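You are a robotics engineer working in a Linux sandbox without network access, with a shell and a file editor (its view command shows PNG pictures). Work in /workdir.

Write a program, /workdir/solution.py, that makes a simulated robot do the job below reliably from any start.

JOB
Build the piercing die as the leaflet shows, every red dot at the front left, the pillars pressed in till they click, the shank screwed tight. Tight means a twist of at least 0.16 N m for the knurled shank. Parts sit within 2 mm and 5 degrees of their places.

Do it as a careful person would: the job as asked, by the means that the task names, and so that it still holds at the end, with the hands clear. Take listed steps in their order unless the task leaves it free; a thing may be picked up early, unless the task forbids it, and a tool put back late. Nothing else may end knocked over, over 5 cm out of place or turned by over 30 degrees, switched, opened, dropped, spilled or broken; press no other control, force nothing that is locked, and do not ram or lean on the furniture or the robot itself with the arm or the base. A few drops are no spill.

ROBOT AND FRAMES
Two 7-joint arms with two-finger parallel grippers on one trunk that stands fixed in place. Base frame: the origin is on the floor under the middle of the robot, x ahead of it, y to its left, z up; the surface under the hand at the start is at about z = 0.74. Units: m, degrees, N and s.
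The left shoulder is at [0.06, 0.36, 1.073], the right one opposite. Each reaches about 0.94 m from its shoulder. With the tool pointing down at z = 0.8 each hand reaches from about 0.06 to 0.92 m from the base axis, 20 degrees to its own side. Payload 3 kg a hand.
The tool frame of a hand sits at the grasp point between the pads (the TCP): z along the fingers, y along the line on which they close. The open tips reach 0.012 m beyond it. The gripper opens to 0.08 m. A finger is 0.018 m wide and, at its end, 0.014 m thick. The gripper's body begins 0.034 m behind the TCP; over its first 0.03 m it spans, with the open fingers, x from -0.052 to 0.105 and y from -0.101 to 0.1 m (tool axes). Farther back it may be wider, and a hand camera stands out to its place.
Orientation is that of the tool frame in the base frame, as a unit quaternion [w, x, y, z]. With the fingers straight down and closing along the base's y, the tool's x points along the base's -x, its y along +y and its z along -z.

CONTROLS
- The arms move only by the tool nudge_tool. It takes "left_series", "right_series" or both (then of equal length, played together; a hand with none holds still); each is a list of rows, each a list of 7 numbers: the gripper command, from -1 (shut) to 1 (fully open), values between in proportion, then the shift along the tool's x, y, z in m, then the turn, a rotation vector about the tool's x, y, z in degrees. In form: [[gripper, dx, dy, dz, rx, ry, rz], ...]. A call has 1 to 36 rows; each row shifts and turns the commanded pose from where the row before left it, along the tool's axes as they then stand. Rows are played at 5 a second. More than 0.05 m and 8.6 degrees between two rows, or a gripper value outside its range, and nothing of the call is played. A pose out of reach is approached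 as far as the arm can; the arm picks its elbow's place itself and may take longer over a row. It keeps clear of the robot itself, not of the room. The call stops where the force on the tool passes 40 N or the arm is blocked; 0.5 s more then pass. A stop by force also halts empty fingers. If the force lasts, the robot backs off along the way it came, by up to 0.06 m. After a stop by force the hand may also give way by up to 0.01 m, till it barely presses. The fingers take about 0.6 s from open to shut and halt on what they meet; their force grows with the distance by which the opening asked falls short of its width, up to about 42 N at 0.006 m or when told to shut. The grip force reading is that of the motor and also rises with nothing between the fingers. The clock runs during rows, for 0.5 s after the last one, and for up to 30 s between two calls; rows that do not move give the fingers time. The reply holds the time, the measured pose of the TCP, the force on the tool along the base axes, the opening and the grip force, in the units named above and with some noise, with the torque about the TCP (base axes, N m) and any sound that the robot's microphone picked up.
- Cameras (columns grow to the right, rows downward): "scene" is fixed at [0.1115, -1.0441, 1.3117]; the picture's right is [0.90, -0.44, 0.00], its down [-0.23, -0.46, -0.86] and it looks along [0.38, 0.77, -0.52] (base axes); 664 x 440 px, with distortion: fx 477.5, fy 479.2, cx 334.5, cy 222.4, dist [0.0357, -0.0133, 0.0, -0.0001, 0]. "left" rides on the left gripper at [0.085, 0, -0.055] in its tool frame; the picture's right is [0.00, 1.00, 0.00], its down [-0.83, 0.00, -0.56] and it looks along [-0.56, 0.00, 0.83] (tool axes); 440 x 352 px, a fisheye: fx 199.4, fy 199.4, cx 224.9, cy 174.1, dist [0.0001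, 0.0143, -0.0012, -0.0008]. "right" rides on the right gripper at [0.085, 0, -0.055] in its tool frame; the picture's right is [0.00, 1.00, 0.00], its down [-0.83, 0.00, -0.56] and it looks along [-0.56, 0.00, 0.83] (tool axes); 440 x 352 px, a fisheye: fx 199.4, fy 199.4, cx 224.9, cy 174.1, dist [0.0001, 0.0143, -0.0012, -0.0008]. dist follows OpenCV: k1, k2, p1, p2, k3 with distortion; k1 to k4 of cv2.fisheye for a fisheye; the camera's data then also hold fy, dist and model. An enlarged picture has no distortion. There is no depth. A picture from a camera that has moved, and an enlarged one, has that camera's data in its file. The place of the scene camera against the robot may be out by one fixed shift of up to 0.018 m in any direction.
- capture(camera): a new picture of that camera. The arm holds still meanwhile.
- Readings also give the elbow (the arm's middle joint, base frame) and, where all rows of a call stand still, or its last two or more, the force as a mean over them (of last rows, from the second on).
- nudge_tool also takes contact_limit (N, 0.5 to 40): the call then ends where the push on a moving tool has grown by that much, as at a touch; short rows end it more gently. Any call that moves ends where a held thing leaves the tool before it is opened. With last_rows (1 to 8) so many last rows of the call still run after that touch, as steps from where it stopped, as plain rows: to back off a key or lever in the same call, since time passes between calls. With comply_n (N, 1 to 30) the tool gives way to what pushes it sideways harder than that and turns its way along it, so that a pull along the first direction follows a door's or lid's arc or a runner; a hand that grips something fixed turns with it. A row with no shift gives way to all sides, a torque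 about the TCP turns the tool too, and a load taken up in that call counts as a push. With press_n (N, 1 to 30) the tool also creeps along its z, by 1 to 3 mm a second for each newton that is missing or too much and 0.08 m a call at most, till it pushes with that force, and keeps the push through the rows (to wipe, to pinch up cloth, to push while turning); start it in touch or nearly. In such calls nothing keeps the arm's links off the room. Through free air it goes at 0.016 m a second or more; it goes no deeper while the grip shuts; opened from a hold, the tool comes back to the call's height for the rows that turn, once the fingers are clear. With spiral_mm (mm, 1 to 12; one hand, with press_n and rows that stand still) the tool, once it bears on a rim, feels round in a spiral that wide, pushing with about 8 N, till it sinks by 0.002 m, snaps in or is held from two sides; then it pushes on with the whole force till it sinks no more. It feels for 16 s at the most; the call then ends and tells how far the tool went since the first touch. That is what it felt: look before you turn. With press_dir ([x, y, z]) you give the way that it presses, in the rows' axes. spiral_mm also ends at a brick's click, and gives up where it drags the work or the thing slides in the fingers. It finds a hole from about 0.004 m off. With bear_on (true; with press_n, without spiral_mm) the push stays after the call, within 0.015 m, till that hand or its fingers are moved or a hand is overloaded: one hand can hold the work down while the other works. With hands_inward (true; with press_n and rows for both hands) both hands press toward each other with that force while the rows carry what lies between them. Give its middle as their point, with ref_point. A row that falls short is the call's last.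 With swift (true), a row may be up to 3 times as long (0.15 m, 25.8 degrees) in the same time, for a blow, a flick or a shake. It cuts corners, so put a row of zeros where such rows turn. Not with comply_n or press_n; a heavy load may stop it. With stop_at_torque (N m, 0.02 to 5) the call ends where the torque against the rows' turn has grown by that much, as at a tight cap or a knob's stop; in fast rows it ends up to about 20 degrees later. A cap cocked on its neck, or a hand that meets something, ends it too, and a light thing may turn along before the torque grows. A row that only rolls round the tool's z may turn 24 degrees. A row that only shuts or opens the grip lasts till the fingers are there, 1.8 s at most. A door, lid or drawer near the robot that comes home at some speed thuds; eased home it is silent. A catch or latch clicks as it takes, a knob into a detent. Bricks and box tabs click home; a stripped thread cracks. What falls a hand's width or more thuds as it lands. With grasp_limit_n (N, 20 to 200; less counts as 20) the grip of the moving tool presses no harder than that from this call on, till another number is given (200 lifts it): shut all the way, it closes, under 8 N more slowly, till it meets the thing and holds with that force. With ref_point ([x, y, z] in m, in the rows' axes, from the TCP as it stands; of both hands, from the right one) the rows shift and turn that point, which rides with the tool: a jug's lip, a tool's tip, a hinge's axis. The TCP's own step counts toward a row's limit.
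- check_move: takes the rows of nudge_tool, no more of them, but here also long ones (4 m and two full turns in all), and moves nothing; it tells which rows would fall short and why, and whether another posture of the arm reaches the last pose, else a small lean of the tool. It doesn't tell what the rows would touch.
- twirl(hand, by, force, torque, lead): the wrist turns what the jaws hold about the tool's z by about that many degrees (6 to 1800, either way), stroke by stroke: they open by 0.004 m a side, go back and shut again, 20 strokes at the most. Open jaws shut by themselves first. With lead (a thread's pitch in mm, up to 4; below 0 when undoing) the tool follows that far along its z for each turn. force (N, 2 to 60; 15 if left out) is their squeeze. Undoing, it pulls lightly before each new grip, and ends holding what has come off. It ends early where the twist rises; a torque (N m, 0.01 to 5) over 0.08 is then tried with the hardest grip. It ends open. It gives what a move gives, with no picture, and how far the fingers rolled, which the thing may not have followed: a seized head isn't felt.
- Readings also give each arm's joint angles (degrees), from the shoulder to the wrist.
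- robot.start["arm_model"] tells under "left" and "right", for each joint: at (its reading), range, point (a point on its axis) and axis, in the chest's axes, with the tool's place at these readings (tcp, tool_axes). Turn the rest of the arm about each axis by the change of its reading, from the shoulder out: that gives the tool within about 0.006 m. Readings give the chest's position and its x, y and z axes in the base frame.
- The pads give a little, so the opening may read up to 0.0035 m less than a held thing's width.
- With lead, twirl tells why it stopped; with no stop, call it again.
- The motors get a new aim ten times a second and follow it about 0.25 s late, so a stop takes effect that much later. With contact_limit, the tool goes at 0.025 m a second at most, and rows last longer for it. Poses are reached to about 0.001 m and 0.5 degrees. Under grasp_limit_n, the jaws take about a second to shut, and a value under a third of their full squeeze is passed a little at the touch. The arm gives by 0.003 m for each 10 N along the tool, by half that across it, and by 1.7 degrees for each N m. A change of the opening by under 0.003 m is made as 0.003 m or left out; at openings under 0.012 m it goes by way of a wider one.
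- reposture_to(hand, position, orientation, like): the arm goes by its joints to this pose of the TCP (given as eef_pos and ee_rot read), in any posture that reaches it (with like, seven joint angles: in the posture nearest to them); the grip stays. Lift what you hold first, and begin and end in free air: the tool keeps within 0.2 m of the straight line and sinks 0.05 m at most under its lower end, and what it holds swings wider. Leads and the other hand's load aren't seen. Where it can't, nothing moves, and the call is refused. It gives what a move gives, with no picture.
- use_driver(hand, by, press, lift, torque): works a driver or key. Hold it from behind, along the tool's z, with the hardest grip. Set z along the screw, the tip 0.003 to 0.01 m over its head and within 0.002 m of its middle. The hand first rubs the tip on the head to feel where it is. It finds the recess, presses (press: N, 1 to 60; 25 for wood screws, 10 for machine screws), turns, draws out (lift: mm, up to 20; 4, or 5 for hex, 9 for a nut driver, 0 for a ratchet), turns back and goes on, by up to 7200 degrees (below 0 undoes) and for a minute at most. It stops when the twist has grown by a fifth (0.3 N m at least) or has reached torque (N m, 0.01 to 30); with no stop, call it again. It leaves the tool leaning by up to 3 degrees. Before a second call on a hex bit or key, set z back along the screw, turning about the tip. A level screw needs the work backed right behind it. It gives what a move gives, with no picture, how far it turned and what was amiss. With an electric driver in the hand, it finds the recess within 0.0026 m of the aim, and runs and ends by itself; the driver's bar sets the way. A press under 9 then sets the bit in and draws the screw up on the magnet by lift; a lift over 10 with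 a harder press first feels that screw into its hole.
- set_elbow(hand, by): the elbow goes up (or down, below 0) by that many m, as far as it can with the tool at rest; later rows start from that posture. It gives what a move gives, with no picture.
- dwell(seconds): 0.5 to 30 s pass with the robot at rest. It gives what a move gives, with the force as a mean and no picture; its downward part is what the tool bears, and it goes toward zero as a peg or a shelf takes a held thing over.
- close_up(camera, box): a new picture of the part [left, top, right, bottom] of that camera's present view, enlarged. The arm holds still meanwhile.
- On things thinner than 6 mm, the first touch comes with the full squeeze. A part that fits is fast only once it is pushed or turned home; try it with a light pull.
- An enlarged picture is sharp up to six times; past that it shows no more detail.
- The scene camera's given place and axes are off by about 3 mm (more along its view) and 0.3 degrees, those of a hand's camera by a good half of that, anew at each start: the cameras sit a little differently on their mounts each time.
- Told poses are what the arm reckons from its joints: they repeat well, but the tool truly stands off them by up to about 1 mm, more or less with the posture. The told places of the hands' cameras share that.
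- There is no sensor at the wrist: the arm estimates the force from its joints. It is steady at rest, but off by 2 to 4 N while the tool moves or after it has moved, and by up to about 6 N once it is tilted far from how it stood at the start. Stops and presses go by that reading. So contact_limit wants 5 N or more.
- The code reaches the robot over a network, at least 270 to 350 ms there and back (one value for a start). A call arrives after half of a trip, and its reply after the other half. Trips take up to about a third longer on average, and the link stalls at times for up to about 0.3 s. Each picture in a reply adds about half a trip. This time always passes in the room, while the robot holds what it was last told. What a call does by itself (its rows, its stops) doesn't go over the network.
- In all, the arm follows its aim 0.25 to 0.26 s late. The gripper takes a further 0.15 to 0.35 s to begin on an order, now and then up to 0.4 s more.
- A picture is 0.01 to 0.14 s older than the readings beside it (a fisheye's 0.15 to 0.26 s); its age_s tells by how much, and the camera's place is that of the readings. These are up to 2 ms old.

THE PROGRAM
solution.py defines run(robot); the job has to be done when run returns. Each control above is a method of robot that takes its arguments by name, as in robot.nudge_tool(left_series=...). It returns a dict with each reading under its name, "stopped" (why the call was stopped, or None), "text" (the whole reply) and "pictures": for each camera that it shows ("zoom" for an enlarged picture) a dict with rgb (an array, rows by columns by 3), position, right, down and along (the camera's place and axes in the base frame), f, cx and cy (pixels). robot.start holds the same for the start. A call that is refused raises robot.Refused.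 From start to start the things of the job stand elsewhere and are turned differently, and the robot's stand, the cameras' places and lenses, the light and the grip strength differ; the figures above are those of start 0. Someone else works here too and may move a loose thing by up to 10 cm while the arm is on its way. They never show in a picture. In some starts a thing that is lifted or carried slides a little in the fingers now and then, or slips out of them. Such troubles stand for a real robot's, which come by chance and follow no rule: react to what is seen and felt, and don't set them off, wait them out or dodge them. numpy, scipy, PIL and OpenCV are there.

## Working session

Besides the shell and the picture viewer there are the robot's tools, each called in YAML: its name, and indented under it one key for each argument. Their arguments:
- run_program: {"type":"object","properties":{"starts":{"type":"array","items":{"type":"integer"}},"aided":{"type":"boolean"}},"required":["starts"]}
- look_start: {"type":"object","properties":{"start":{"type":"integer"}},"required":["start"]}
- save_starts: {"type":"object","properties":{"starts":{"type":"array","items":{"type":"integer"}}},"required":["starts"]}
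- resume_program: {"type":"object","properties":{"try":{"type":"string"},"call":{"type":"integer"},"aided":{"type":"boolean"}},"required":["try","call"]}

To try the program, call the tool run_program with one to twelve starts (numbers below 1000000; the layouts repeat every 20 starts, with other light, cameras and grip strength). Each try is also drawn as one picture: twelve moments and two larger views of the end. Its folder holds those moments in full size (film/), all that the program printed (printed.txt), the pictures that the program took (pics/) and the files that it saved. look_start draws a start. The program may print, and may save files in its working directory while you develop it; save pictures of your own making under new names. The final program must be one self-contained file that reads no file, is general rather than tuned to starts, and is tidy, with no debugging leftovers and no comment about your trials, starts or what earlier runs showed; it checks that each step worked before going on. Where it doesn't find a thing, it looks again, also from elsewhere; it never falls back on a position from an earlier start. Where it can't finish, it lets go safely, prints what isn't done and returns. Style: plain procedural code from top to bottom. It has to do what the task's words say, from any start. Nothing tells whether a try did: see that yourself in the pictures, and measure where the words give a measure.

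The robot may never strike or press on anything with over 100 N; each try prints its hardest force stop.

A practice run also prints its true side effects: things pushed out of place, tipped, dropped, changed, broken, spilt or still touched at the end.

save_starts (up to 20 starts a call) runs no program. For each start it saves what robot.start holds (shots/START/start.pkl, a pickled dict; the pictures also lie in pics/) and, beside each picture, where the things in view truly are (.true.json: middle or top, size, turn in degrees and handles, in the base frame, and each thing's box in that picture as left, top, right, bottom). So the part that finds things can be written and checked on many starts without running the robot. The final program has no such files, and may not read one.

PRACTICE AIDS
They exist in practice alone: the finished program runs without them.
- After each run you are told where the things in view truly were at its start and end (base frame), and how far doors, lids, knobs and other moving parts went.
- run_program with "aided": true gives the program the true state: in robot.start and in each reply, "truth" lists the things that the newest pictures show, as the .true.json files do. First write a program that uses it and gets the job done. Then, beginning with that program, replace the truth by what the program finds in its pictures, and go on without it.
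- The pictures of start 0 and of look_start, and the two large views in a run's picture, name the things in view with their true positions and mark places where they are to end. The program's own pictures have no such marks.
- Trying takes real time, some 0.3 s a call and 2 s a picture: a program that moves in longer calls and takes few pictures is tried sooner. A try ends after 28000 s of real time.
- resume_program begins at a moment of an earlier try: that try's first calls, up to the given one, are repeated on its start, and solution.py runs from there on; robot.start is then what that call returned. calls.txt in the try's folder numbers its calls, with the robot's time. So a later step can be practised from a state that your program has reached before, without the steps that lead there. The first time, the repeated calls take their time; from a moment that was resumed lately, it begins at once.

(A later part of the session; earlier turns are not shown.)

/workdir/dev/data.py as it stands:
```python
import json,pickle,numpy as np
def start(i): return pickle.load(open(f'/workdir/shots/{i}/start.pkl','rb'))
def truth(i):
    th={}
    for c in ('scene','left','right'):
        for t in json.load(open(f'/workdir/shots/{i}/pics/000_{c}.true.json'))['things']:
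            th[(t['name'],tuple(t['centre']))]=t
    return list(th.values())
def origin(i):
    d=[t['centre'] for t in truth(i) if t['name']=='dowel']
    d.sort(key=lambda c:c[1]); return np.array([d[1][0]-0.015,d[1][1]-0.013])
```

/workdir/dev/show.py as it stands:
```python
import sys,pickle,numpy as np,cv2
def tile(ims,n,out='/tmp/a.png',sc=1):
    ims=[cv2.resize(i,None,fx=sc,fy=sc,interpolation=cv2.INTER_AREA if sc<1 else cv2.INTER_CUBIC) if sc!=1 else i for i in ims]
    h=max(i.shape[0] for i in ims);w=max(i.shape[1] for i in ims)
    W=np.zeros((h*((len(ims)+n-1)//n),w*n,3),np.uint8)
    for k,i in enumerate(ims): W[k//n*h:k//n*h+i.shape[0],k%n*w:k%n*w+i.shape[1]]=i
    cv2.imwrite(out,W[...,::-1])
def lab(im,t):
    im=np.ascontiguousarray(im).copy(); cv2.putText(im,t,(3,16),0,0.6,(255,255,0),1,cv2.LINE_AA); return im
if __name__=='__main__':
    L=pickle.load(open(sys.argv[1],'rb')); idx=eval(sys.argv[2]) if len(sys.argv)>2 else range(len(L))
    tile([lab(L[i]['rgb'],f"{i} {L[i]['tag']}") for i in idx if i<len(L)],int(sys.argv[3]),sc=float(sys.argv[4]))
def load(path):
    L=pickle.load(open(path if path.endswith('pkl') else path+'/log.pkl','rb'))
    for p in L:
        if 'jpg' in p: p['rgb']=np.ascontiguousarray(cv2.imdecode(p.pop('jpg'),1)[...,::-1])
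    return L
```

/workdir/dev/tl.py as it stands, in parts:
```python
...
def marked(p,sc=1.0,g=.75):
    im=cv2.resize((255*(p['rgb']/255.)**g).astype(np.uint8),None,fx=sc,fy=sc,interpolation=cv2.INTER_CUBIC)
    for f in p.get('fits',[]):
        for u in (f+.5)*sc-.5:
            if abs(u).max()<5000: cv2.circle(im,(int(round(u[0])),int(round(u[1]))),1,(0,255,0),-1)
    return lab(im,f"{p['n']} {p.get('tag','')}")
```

```bash
cd /workdir/dev; grep -v "^left_\|^stock" ../runs/012_start0/printed.txt | cut -c1-175 | sed -n '3,200p' | head -125; cat > v.py <<'EOF'
from tl import *
L=load('/workdir/runs/'+sys.argv[1]); idx=eval(sys.argv[2])
tile([marked(L[i],float(sys.argv[4]) if len(sys.argv)>4 else .7) for i in idx if i<len(L)],int(sys.argv[3]) if len(sys.argv)>3 else 6)
EOF
python3 v.py 012_start0 "range(100,122)" 6 .7
```

```text
('dowel', -44, -15, 12, 25) right cost 0.8 grip [ 0.  0. 29.] pitch -0 yaws 45 15 spare 9.000000000000002 fall 0.0 t=145 pic 40
  hover 0.69 [-0.47 -0.5   0.23  0.    0.    0.  ]
  near 0.48 [-0.77 -0.84  1.06  0.    0.    0.  ]
      165.8 right {'contact_limit': 8} err [ 0.5  0.1 -0.8] F [-1.6, 0.1, 0.8] T [0.02, -0.25, 0.11] w 0.0304  {}
  grip [ 0.26  0.02  0.24  0.04 -0.11 -0.09] 0.0104
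  hold 0.7 [-0.08  0.63 -0.16 -0.02 -0.03  0.  ] 0.0104
  hold 0.66 [-0.09  0.61 -0.16 -0.08 -0.04  0.  ] 0.0104
  hold 0.71 [-0.01  0.61 -0.2  -0.04 -0.15  0.  ] 0.0104
  die 0.62 [-0.39 -0.08  0.32  0.    0.   -0.07]
  die 0.58 [-0.37 -0.01  0.35  0.    0.   -0.07]
      178.0 right {'contact_limit': 10} err [ 0.3 -0.2 -0.5] F [-0.6, -1.9, 3.2] T [0.13, -0.22, 0.13] w 0.0104  {}
  in False [-43.52 -14.79  12.7 ] ('dowel', -44, -15, 12, 25)
  hold 0.64 [-0.11  0.53 -0.16  0.02 -0.18  0.  ] 0.0104
  after 0.71 [-43.98 -15.35  13.35  -0.    -0.   105.  ]
('dowel', 46, 11, 12, 25) right cost 1.5 grip [ 0.  0. 29.] pitch -0 yaws -60 15 spare 9.000000000000002 fall 0.0 t=184 pic 50
  hover 0.61 [0.35 1.4  0.21 0.   0.   0.  ]
  near 0.53 [-0.02  1.98  1.37  0.    0.    0.  ]
      194.0 right {'contact_limit': 8} err [ 0.8  0.3 -1. ] F [-0.5, 0.3, 0.7] T [-0.16, -0.09, 0.14] w 0.0296  {}
  grip [ 0.53  0.05  0.43  0.1  -0.06 -0.1 ] 0.0108
  hold 0.5 [-0.6   0.73 -0.63  0.   -0.07  0.02] 0.0108
  hold 0.51 [-0.4   0.63 -0.75  0.07  0.02  0.01] 0.0108
  hold 0.54 [-0.48  0.69 -0.66  0.15  0.03  0.01] 0.0108
  die 0.62 [-0.17 -0.31  0.09  0.    0.    0.01]
  die 0.51 [-0.07 -0.23  0.24  0.    0.   -0.02]
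      208.6 right {'contact_limit': 10} err [-0.7 -0.2 -0.5] F [-1.2, -1.4, 4.0] T [0.1, -0.01, -0.02] w 0.0108  {}
  in False [46.49 10.45 13.03] ('dowel', 46, 11, 12, 25)
  hold 0.56 [-0.54  0.66 -0.7   0.1   0.68  0.01] 0.0108
  after 0.63 [ 46.09  11.16  13.1    0.     0.   105.  ]
('die block', 0, 0, 25, 41) right cost 0.9 grip [ 0.   0.  16.1] pitch 8 yaws 16 90 spare 9.000000000000002 fall 0.0 t=215 pic 60
  hover 0.73 [ 0.53 -0.72  1.37  0.    0.   -0.15]
  near 0.66 [ 0.34 -0.67  1.57  0.    0.   -0.12]
      222.9 right {'contact_limit': 8} err [ 0.5  0.7 -2.8] F [-0.5, -1.0, 0.4] T [0.09, -0.27, 0.2] w 0.072  {}
  grip [ 0.47  0.07 -0.13  0.3  -0.06 -0.25] 0.0536
  hold 0.67 [ 0.12  0.66 -0.03 -0.12 -0.38  0.03] 0.0536
  hold 0.61 [ 0.11  0.65 -0.03 -0.1  -0.39  0.05] 0.0536
  hold 0.66 [ 0.23  0.68 -0.13 -0.21 -0.28  0.04] 0.0536
  die 0.69 [-0.28 -0.04  0.21  0.    0.   -0.04]
  die 0.62 [-0.34 -0.08  0.29  0.    0.   -0.04]
      237.4 right {'contact_limit': 10} err [-0.3  0.1 -1.6] F [-1.4, -1.4, -2.9] T [0.08, -0.26, 0.09] w 0.0536  {}
  in False [-0.14 -0.15 25.27] ('die block', 0, 0, 25, 41)
  hold 0.68 [ 0.18  0.69 -0.07 -0.27 -0.37  0.02] 0.0536
  after 0.68 [-0.24  0.47 25.07  0.   -0.    0.07]
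('small button', -24, 0, 25, 41) left cost 1.9 grip [ 0.  0. 30.] pitch -0 yaws -30 -45 spare 9.000000000000002 fall 0.0 t=244 pic 70
  hover 0.46 [ 1.23 -2.13  0.17  0.    0.    0.  ]
  near 0.49 [ 0.81 -1.91  1.02  0.    0.    0.  ]
      265.6 left {'contact_limit': 8} err [ 3.7 -0.2  0.8] F [1.4, 0.8, 0.4] T [-0.03, 0.07, 0.07] w 0.0324  {}
  grip [-0.25 -0.04 -0.12 -0.08  0.14 -0.02] 0.0128
  hold 0.56 [ 0.48 -0.18 -0.15  0.06 -0.44  0.  ] 0.0128
  hold 0.54 [ 0.51 -0.19 -0.19  0.02 -0.33  0.  ] 0.0128
  hold 0.55 [ 0.39 -0.25 -0.03  0.08 -0.22  0.  ] 0.0128
  die 0.59 [0.34 0.81 0.43 0.   0.   0.09]
  die 0.43 [0.44 0.65 0.4  0.   0.   0.06]
      278.4 left {'contact_limit': 10} err [ 4.2  0.6 13.4] F [0.1, -1.3, -1.2] T [0.16, -0.06, 0.15] w 0.0128 stopped in row 5 (left hand): the force on the tool changed by a
  in True [-24.11   1.1   38.22] ('small button', -24, 0, 25, 41)
  hold 0.56 [ 0.31 -0.21 -0.13  0.03  0.41  0.  ] 0.0128
  after 0.5 [-24.16   0.    24.84   0.     0.    45.  ]
('medium button', 0, 0, 25, 41) left cost 1.8 grip [ 0.  0. 30.] pitch -0 yaws -75 -90 spare 9.000000000000002 fall 0.0 t=285 pic 80
  hover 0.36 [ 0.62 -2.79  0.14  0.    0.    0.  ]
  near 0.37 [ 0.27 -2.58  0.45  0.    0.    0.  ]
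      294.3 left {'contact_limit': 8} err [ 2.6  0.1 -0.1] F [-2.0, 2.1, -1.6] T [-0.14, -0.21, 0.17] w 0.0348  {}
  grip [ 0.37 -0.04  0.45 -0.07 -0.09  0.11] 0.016
  hold 0.53 [ 0.45 -0.16 -0.34  0.2  -0.72 -0.  ] 0.016
  hold 0.51 [ 0.42 -0.2  -0.33  0.11 -0.67 -0.  ] 0.016
  hold 0.53 [ 0.65 -0.21 -0.47  0.16 -0.51 -0.  ] 0.016
  die 0.58 [ 0.58  0.39  0.1  -0.   -0.   -0.13]
  die 0.45 [ 0.43  0.59  0.27 -0.   -0.   -0.21]
      307.1 left {'contact_limit': 10} err [ 3.1  0.3 13.6] F [-0.2, -1.4, -1.5] T [0.1, -0.06, 0.18] w 0.016 stopped in row 5 (left hand): the force on the tool changed by as
  in True [-0.01  0.85 38.58] ('medium button', 0, 0, 25, 41)
  hold 0.54 [ 0.47 -0.16 -0.41  0.12 -0.74 -0.  ] 0.016
  after 0.52 [-0.36  0.21 25.43  0.    0.    0.  ]
('large button', 25, 0, 25, 41) right cost 2.7 grip [ 0.   0.  30.5] pitch 16 yaws -30 90 spare 9.000000000000002 fall 2.0 t=313 pic 90
  hover 0.32 [ 1.04 -1.11  0.07  0.    0.    0.  ]
  near 0.38 [ 0.77 -1.11  0.7   0.    0.    0.  ]
      333.6 right {'contact_limit': 8} err [-0.6 -0.  -2.8] F [-0.5, -1.1, 0.1] T [-0.06, 0.06, 0.04] w 0.0376  {}
  grip [-0.22  0.13  0.27  0.27  0.11 -0.03] 0.0188
  hold 0.5 [-0.19  0.5  -0.39 -0.08 -0.65 -0.03] 0.0188
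  hold 0.51 [-0.31  0.46 -0.28  0.03 -0.66  0.  ] 0.0188
  hold 0.42 [ 0.12  0.28 -0.53  0.04 -0.67  0.01] 0.0188
  die 0.53 [ 0.26  1.04 -0.25  0.    0.    0.09]
  die 0.42 [0.09 0.74 0.4  0.   0.   0.15]
      349.1 right {'contact_limit': 10} err [-0.9 -0.5 -3.5] F [-3.5, 1.9, 2.1] T [-0.03, -0.1, 0.14] w 0.0188  {}
  in False [25.12 -0.21 26.6 ] ('large button', 25, 0, 25, 41)
  hold 0.47 [-0.06  0.52 -0.4  -0.04 -1.03 -0.02] 0.0188
  after 0.6 [ 25.9    0.72  25.58  -0.     0.   180.  ]
('pillar', -76, 0, 5, 25) right cost 0.0 grip [  0.   0. 120.] pitch -0 yaws 45 30 spare 9.000000000000002 fall 0.0 t=355 pic 100
  hover 0.59 [0.31 1.82 0.38 0.   0.   0.  ]
  near 0.55 [0.07 1.46 1.09 0.   0.   0.  ]
      366.2 right {'contact_limit': 8} err [-0.2 -0.8 -4.2] F [-0.3, 0.1, 0.8] T [0.03, -0.06, 0.1] w 0.0356  {}
  grip [-0.19 -0.   -0.59 -0.   -0.   -0.13] 0.018
  hold 0.7 [ 0.39  0.7  -0.23  0.13  0.11 -0.  ] 0.018
  hold 0.66 [ 0.32  0.69 -0.22  0.15 -0.02 -0.  ] 0.018
  hold 0.72 [ 0.43  0.72 -0.27  0.13 -0.03 -0.  ] 0.018
  die 0.49 [ 0.12 -0.23  0.26  0.    0.    0.07]
  die 0.49 [ 0.13 -0.18  0.3   0.    0.    0.12]
      381.0 right {'contact_limit': 10} err [-0.  -0.5 11.8] F [0.0, -1.1, -1.8] T [0.12, -0.1, -0.12] w 0.018 stopped in row 6 (right hand): the force on the tool changed by 
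  in True [-75.47  -0.04   8.29] ('pillar', -76, 0, 5, 25)
  hold 0.67 [ 0.44  0.73 -0.31 -0.04 -0.13 -0.  ] 0.018
      384.6 right {'press_n': 15} err [ 0.4 -0.2 -0.2] F [-2.5, -3.0, 12.2] T [-0.03, 0.07, -0.1] w 0.018  {}
  press 15 [-75.86   0.53   8.09] time: 384.6
      387.7 right {'press_n': 30} err [-0.2 -0.1 -1.1] F [-8.3, -3.2, 26.4] T [-0.02, 0.16, -0.09] w 0.018  {}
  press 30 [-76.47   1.13   6.99] time: 387.7
  hold 0.65 [ 0.47  0.72 -0.34  0.05  0.42 -0.  ] 0.018
  after 0.48 [-76.07  -0.62   7.58  -0.    -0.   120.  ]
('pillar', 76, 0, 5, 25) right cost 0.0 grip [  0.   0. 120.] pitch -0 yaws 45 -0 spare 9.000000000000002 fall 0.0 t=395 pic 111
  hover 0.58 [0.29 2.02 0.52 0.   0.   0.  ]
  near 0.5 [-0.09  1.79  1.38  0.    0.    0.  ]
      403.5 right {'contact_limit': 8} err [ 0.1  0.7 -1.5] F [-0.5, 0.2, 0.7] T [-0.12, -0.25, -0.1] w 0.036  {}
  grip [ 0.43  0.54 -0.08  0.26 -0.02  0.07] 0.0176
  hold 0.68 [ 0.15  0.19 -0.18 -0.02  0.16  0.  ] 0.0176
      407.4 right {} err [ 0.1  0.3 -1.4] F [0.2, -0.1, 1.4] T [-0.15, 0.01, -0.28] w 0.0 stopped in row 5 (right hand): the held thing left the tool; the comma {}
  hold 0.57 [ 0.05 -0.22 -0.   -0.34 -0.09 -0.  ] 0.0
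  hold 0.03 [ 0.05  0.35  0.01 -0.53  0.53  0.  ] 0.0
  die 0.57 [ 0.74  0.11  0.19  0.    0.   -0.07]
  die 0.54 [ 0.69  0.16  0.41  0.    0.   -0.12]
      418.0 right {'contact_limit': 10} err [-0.3 -0.8  0.1] F [1.1, 0.3, 1.6] T [0.0, -0.01, 0.09] w 0.0  {}
  in False [76.32 -0.08 -6.62] ('pillar', 76, 0, 5, 25)
  hold 0.06 [ 0.01  0.02 -0.   -0.04  0.01 -0.  ] 0.0
      421.6 right {'press_n': 15} err [ -0.3  -0.1 -39.9] F [0.3, -0.1, 1.0] T [-0.15, -0.05, 0.08] w 0.0  {}
  press 15 [ 75.62  -0.08 -46.62] time: 421.6
      424.0 right {'press_n': 30} err [ -0.3  -0.1 -37.8] F [-0.3, -0.6, 1.0] T [0.04, -0.11, 0.05] w 0.0 stopped in row 8 (right hand): the force on the tool passed its limit
  press 30 [ 75.72  -0.38 -84.42] time: 424.0
  hold 0.0 [ 0.  0.  0.  0. -0.  0.] 0.0
  after 0.09 [75.25 -0.06 -9.07 -0.   -0.   90.  ]
```

View /tmp/a.png

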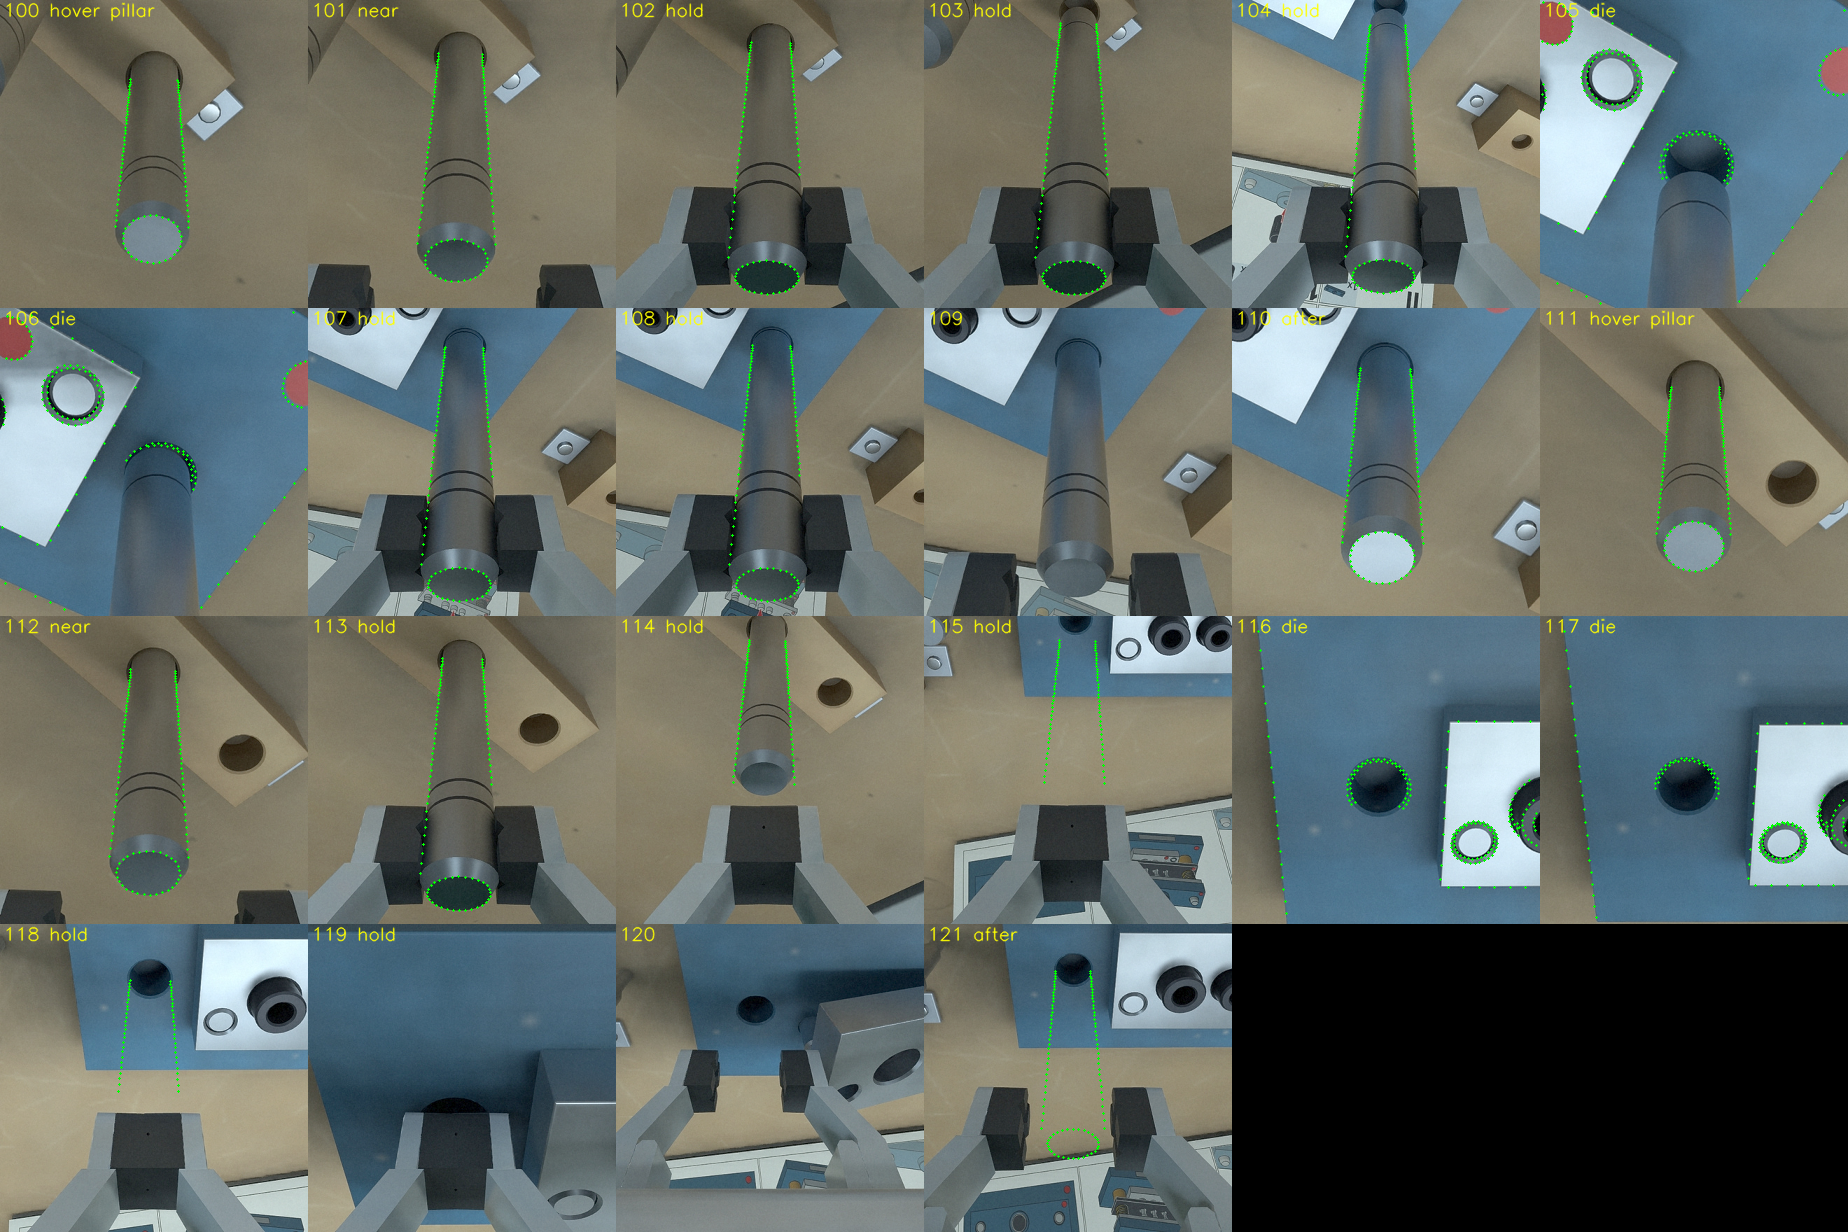

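```bash
cd /workdir/dev; ls; cat build.sh; wc -l s*.py; cat s1.py s2.py
```

```text
build.sh
data.py
dbg.py
e1.py
e2.py
e3.py
e4.py
fit0.py
lib0.py
m1.py
m2.py
m3.py
m4.py
m_a.py
ortho.py
prog.py
s1.py
s2.py
s3.py
s3b.py
s4.py
s5.py
s6.py
s7.py
s8.py
s8b.py
show.py
t1.py
t10.py
t2.py
t3.py
t4.py
t5.py
t6.py
t7.py
t8.py
t9.py
tl.py
tp.py
v.py
#!/bin/bash
# usage: build.sh [main-file]  -> dev/prog.py (importable) and /workdir/solution.py when a main is given
cd /workdir/dev
cat $(ls s[0-9]*.py | grep -v '^s9' | sort) dbg.py > prog.py
if [ -n "$1" ]; then cat prog.py "$@" > /workdir/solution.py; fi
   79 s1.py
  141 s2.py
  158 s3.py
   59 s3b.py
  133 s4.py
  231 s5.py
   96 s6.py
   97 s7.py
   98 s8.py
  143 s8b.py
   17 show.py
 1252 total
"""Build the piercing die: find the parts with the hand cameras, then fit them in the leaflet's order.

Lengths are in metres unless marked MM. A pose is a 4 x 4 matrix. A thing's own frame lies in the middle
of its underside with z up; a plate's x runs along it and its red dot is at -x, -y.
"""
import cv2
import numpy as np
from numpy.linalg import inv, norm
from scipy.spatial.transform import Rotation

MM = 0.001
TABLE = 0.74
UP = np.array([0.0, 0.0, 1.0])
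SIDE = {"left": 1, "right": -1}

ROBOT = None
READ = {}      # the newest readings
ARM = {}       # for each hand: commanded pose, finger command, camera mount, held thing
THINGS = []    # everything that is known to stand on the bench


class Trouble(Exception):
    """A step did not work out."""


# ---------------------------------------------------------------- poses

def shift(x=0.0, y=0.0, z=0.0):
    pose = np.eye(4)
    pose[:3, 3] = x, y, z
    return pose


def turn(axis, degrees):
    c, s = np.cos(np.radians(degrees)), np.sin(np.radians(degrees))
    i, j = {"x": (1, 2), "y": (2, 0), "z": (0, 1)}[axis]
    pose = np.eye(4)
    pose[i, i], pose[i, j], pose[j, i], pose[j, j] = c, -s, s, c
    return pose


def twist(step):
    """The pose made of a shift step[:3] and a rotation vector step[3:] in radians."""
    pose = shift(*step[:3])
    pose[:3, :3] = cv2.Rodrigues(np.array(step[3:], float))[0]
    return pose


def apply(pose, points):
    return np.asarray(points) @ pose[:3, :3].T + pose[:3, 3]


def rotation_between(a, b):
    """The rotation vector from pose a to pose b in the axes of a, in degrees."""
    return np.degrees(Rotation.from_matrix(a[:3, :3].T @ b[:3, :3]).as_rotvec())


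def wrap(degrees):
    return (degrees + 180) % 360 - 180


def yaw_of(pose):
    """How far a pose is turned about the vertical, judged by its y axis."""
    return float(np.degrees(np.arctan2(-pose[0, 1], pose[1, 1])))


def tilt_of(pose):
    return float(np.degrees(np.arccos(np.clip(pose[2, 2], -1, 1))))


def tool_pose(position, yaw=0.0, pitch=0.0):
    """Fingers down and turned by yaw; a positive pitch raises the camera's side."""
    return shift(*position) @ turn("z", yaw) @ turn("y", 180 + pitch)


def lifted(pose, height):
    return shift(z=height) @ pose


# ---------------------------------------------------------------- shapes (given in mm)
# An edge point is a row of place and direction. A solid is a row of x, y, bottom, top, half length and
# half width; a half width of 0 makes it a cylinder.

def ring(radius, z, x=0.0, y=0.0):
    angle = np.linspace(0, 2 * np.pi, int(16 + 2 * radius), endpoint=False)
    c, s = np.cos(angle), np.sin(angle)
    return np.c_[(x + radius * c) * MM, (y + radius * s) * MM, np.full(len(c), z * MM), -s, c, 0 * c]


def line(a, b, spacing=5.0):
    a, b = np.array(a, float), np.array(b, float)
    count = max(int(norm(b - a) / spacing), 2)
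    share = (np.arange(count)[:, None] + 0.5) / count
    return np.c_[(a + share * (b - a)) * MM, np.tile((b - a) / norm(b - a), (count, 1))]


def outline(length, width, z, x=0.0):
    corners = [(x + i * length / 2, j * width / 2, z) for i, j in ((-1, -1), (1, -1), (1, 1), (-1, 1))]
    return np.vstack([line(corners[i - 1], corners[i]) for i in range(4)])


def turned_part(colour, steps, face, bore=0.0):
    """A round part, from its steps (radius, bottom, top), its top face's radius and its bore's."""
    radius, _, height = steps[-1]
    edges = [ring(face, height)] + ([ring(bore, height)] if bore else [])
    return {"round": True, "colour": colour, "height": height * MM, "width": 2 * radius * MM,
            "radius": radius * MM, "edges": np.vstack(edges), "face": ring((face + bore) / 2, height)[:, :3],
            "solids": np.array([[0, 0, low, high, r, 0] for r, low, high in steps]) * MM}


def plate_part(colour, length, width, height, holes, dot):
    """A plate, with its holes (x, y, radius at the top) and its red dot (x, y, radius)."""
    edges = [outline(length, width, height)] + [ring(r, height, x, y) for x, y, r in holes + [dot]]
    edges += [ring(r - 1, height - 1, x, y) for x, y, r in holes]
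    return {"round": False, "colour": colour, "height": height * MM, "width": width * MM,
            "radius": length / 2 * MM, "edges": np.vstack(edges), "dot": np.array([*dot[:2], height]) * MM,
            "face": outline(length - 12, width - 12, height)[:, :3], "holes": holes + [dot],
            "solids": np.array([[0, 0, 0, height, length / 2, width / 2]]) * MM}


def row_of_holes(*radii):
    return [(x, 0, radius) for x, radius in zip(ROW, radii)]


SIZES = ("small", "medium", "large")
ROW = (-24, 0, 25)
DOWEL_HOLES = [(-44, -15, 7.3), (46, 11, 7.3)]
PILLAR_HOLES = [(-76, 0, 10.3), (76, 0, 10.3)]

SHAPES = {
    "lower shoe": plate_part("blue", 220, 110, 25, DOWEL_HOLES + PILLAR_HOLES, (-96, -42, 6)),
    "die block": plate_part("steel", 112, 54, 16, DOWEL_HOLES + row_of_holes(8.3, 9.8, 11.3), (-26, -20, 4.8)),
    "stripper plate": plate_part("black", 188, 50, 8, PILLAR_HOLES + row_of_holes(4.8, 5.8, 6.8), (-86, -18, 4.8)),
    "punch plate": plate_part("steel", 188, 50, 10, PILLAR_HOLES + row_of_holes(6.3, 7.3, 8.3), (-86, -18, 4.8)),
    "upper shoe": plate_part("blue", 192, 54, 25, PILLAR_HOLES, (-88, -20, 4.8)),
    "dowel": turned_part("steel", [(6, 0, 28)], 5),
    "pillar": turned_part("steel", [(9, 0, 130)], 7),
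    "collar": turned_part("brass", [(15, 0, 30)], 14.3, 10.3),
    "spring": turned_part("yellow", [(15, 0, 32)], 15, 10),
    "shank": turned_part("black", [(5, 0, 12), (15.2, 12, 52)], 13),
    "rack": {"round": False, "height": 6 * MM, "radius": 122 * MM, "edges": outline(200, 44, 30),
             "holes": [(x, 0, 14) for x in (-111, 111)],
             "solids": np.array([[0, 0, 0, 30, 100, 22], [0, 0, 0, 6, 122, 12]]) * MM},
    "leaflet": {"round": False, "height": 315 * MM, "radius": 275 * MM,
                "solids": np.array([[85, 0, -20, 315, 85, 215]]) * MM},
}
for step, size in enumerate(SIZES):
    SHAPES[size + " button"] = turned_part("black", [(7 + 1.5 * step, 0, 26)], 6.2 + 1.5 * step, 3.9 + step)
    SHAPES[size + " punch"] = turned_part("steel", [(3 + step, 0, 19), (5 + step, 19, 46), (8 + step, 46, 56)],
                                          7.2 + step)
SHAPES["spring"]["edges"] = np.vstack([ring(15, 29), ring(10, 29)])
SHAPES["upper shoe"]["edges"] = np.vstack([SHAPES["upper shoe"]["edges"], ring(19, 33), ring(6, 33)])
SHAPES["upper shoe"]["solids"] = np.vstack([SHAPES["upper shoe"]["solids"], np.array([0, 0, 25, 33, 19, 0]) * MM])
SHAPES["upper shoe"]["holes"] += [(0, 0, 22)]

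TWICE = ("dowel", "pillar", "collar", "spring", "rack")
IN_RACK = {"dowel": 49 * MM, "pillar": 136 * MM, "shank": 70 * MM}    # how high their tops stand at first


def hand_solids(gap):
    """The gripper as boxes in its tool frame."""
    half = gap / 2 / MM
    boxes = [[0, side * (half + 7), -8, 12, 10, 7] for side in (-1, 1)]
    boxes += [[0, side * (half + 13), -36, -8, 11, 13] for side in (-1, 1)]
    boxes += [[0, 0, -60, -34, 23, 101], [0, 0, -105, -60, 32, 103], [-41, 0, -100, -54, 11, 18],
              [88, 0, -85, -48, 18, 14], [57, 0, -110, -72, 28, 6], [0, 0, -215, -105, 46, 0]]
    return np.array(boxes) * MM


def new_thing(kind, pose, state="loose"):
    return {"kind": kind, "pose": pose, "state": state, **SHAPES[kind]}


def standing(x, y, yaw=0.0, z=TABLE):
    return shift(x, y, z) @ turn("z", yaw)


def corners_of(thing):
    """The corners of the boxes round a thing's solids."""
    corners = [(x + i * a, y + j * (b or a), z) for x, y, low, high, a, b in thing["solids"]
               for i in (-1, 1) for j in (-1, 1) for z in (low, high)]
    return apply(thing["pose"], corners)


def top_of(thing):
    return apply(thing["pose"], [0, 0, thing["height"]])


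def distance_to(solids, points):
    """How far each point, given in the solids' frame, is outside of them."""
    nearest = np.full(len(points), 9.0)
    for x, y, low, high, a, b in solids:
        dx, dy = np.abs(points[:, 0] - x), np.abs(points[:, 1] - y)
        gaps = [dx - a, dy - b] if b else [np.hypot(dx, dy) - a]
        gaps = np.array(gaps + [np.maximum(low - points[:, 2], points[:, 2] - high)])
        nearest = np.minimum(nearest, norm(np.maximum(gaps, 0), axis=0) + np.minimum(gaps.max(0), 0))
    return nearest


def blocked(solids, eye, points, grow, trim):
    """Which points the solids, made wider and shorter by so much, hide from the eye; all in their frame."""
    rays = points - eye
    rays[np.abs(rays) < 1e-9] = 1e-9
    hidden = np.zeros(len(points), bool)
    for x, y, low, high, a, b in solids:
        spans = [(np.array([[low + trim], [high - trim]]) - eye[2]) / rays[:, 2]]
        if b:
            spans += [(middle + np.array([[-1], [1]]) * (half + grow) - eye[i]) / rays[:, i]
                      for i, middle, half in ((0, x, a), (1, y, b))]
        else:
            away = eye[:2] - [x, y]
            square = (rays[:, :2] ** 2).sum(1)
            closest = -rays[:, :2] @ away / square
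            room = closest ** 2 - (away @ away - (a + grow) ** 2) / square
            spans.append(closest + np.array([[-1], [1]]) * np.sqrt(np.maximum(room, 0)))
        spans = np.array(spans)
        hidden |= np.maximum(spans.min(1).max(0), 0) < np.minimum(spans.max(1).min(0), 1) - 1e-6
    return hidden
```

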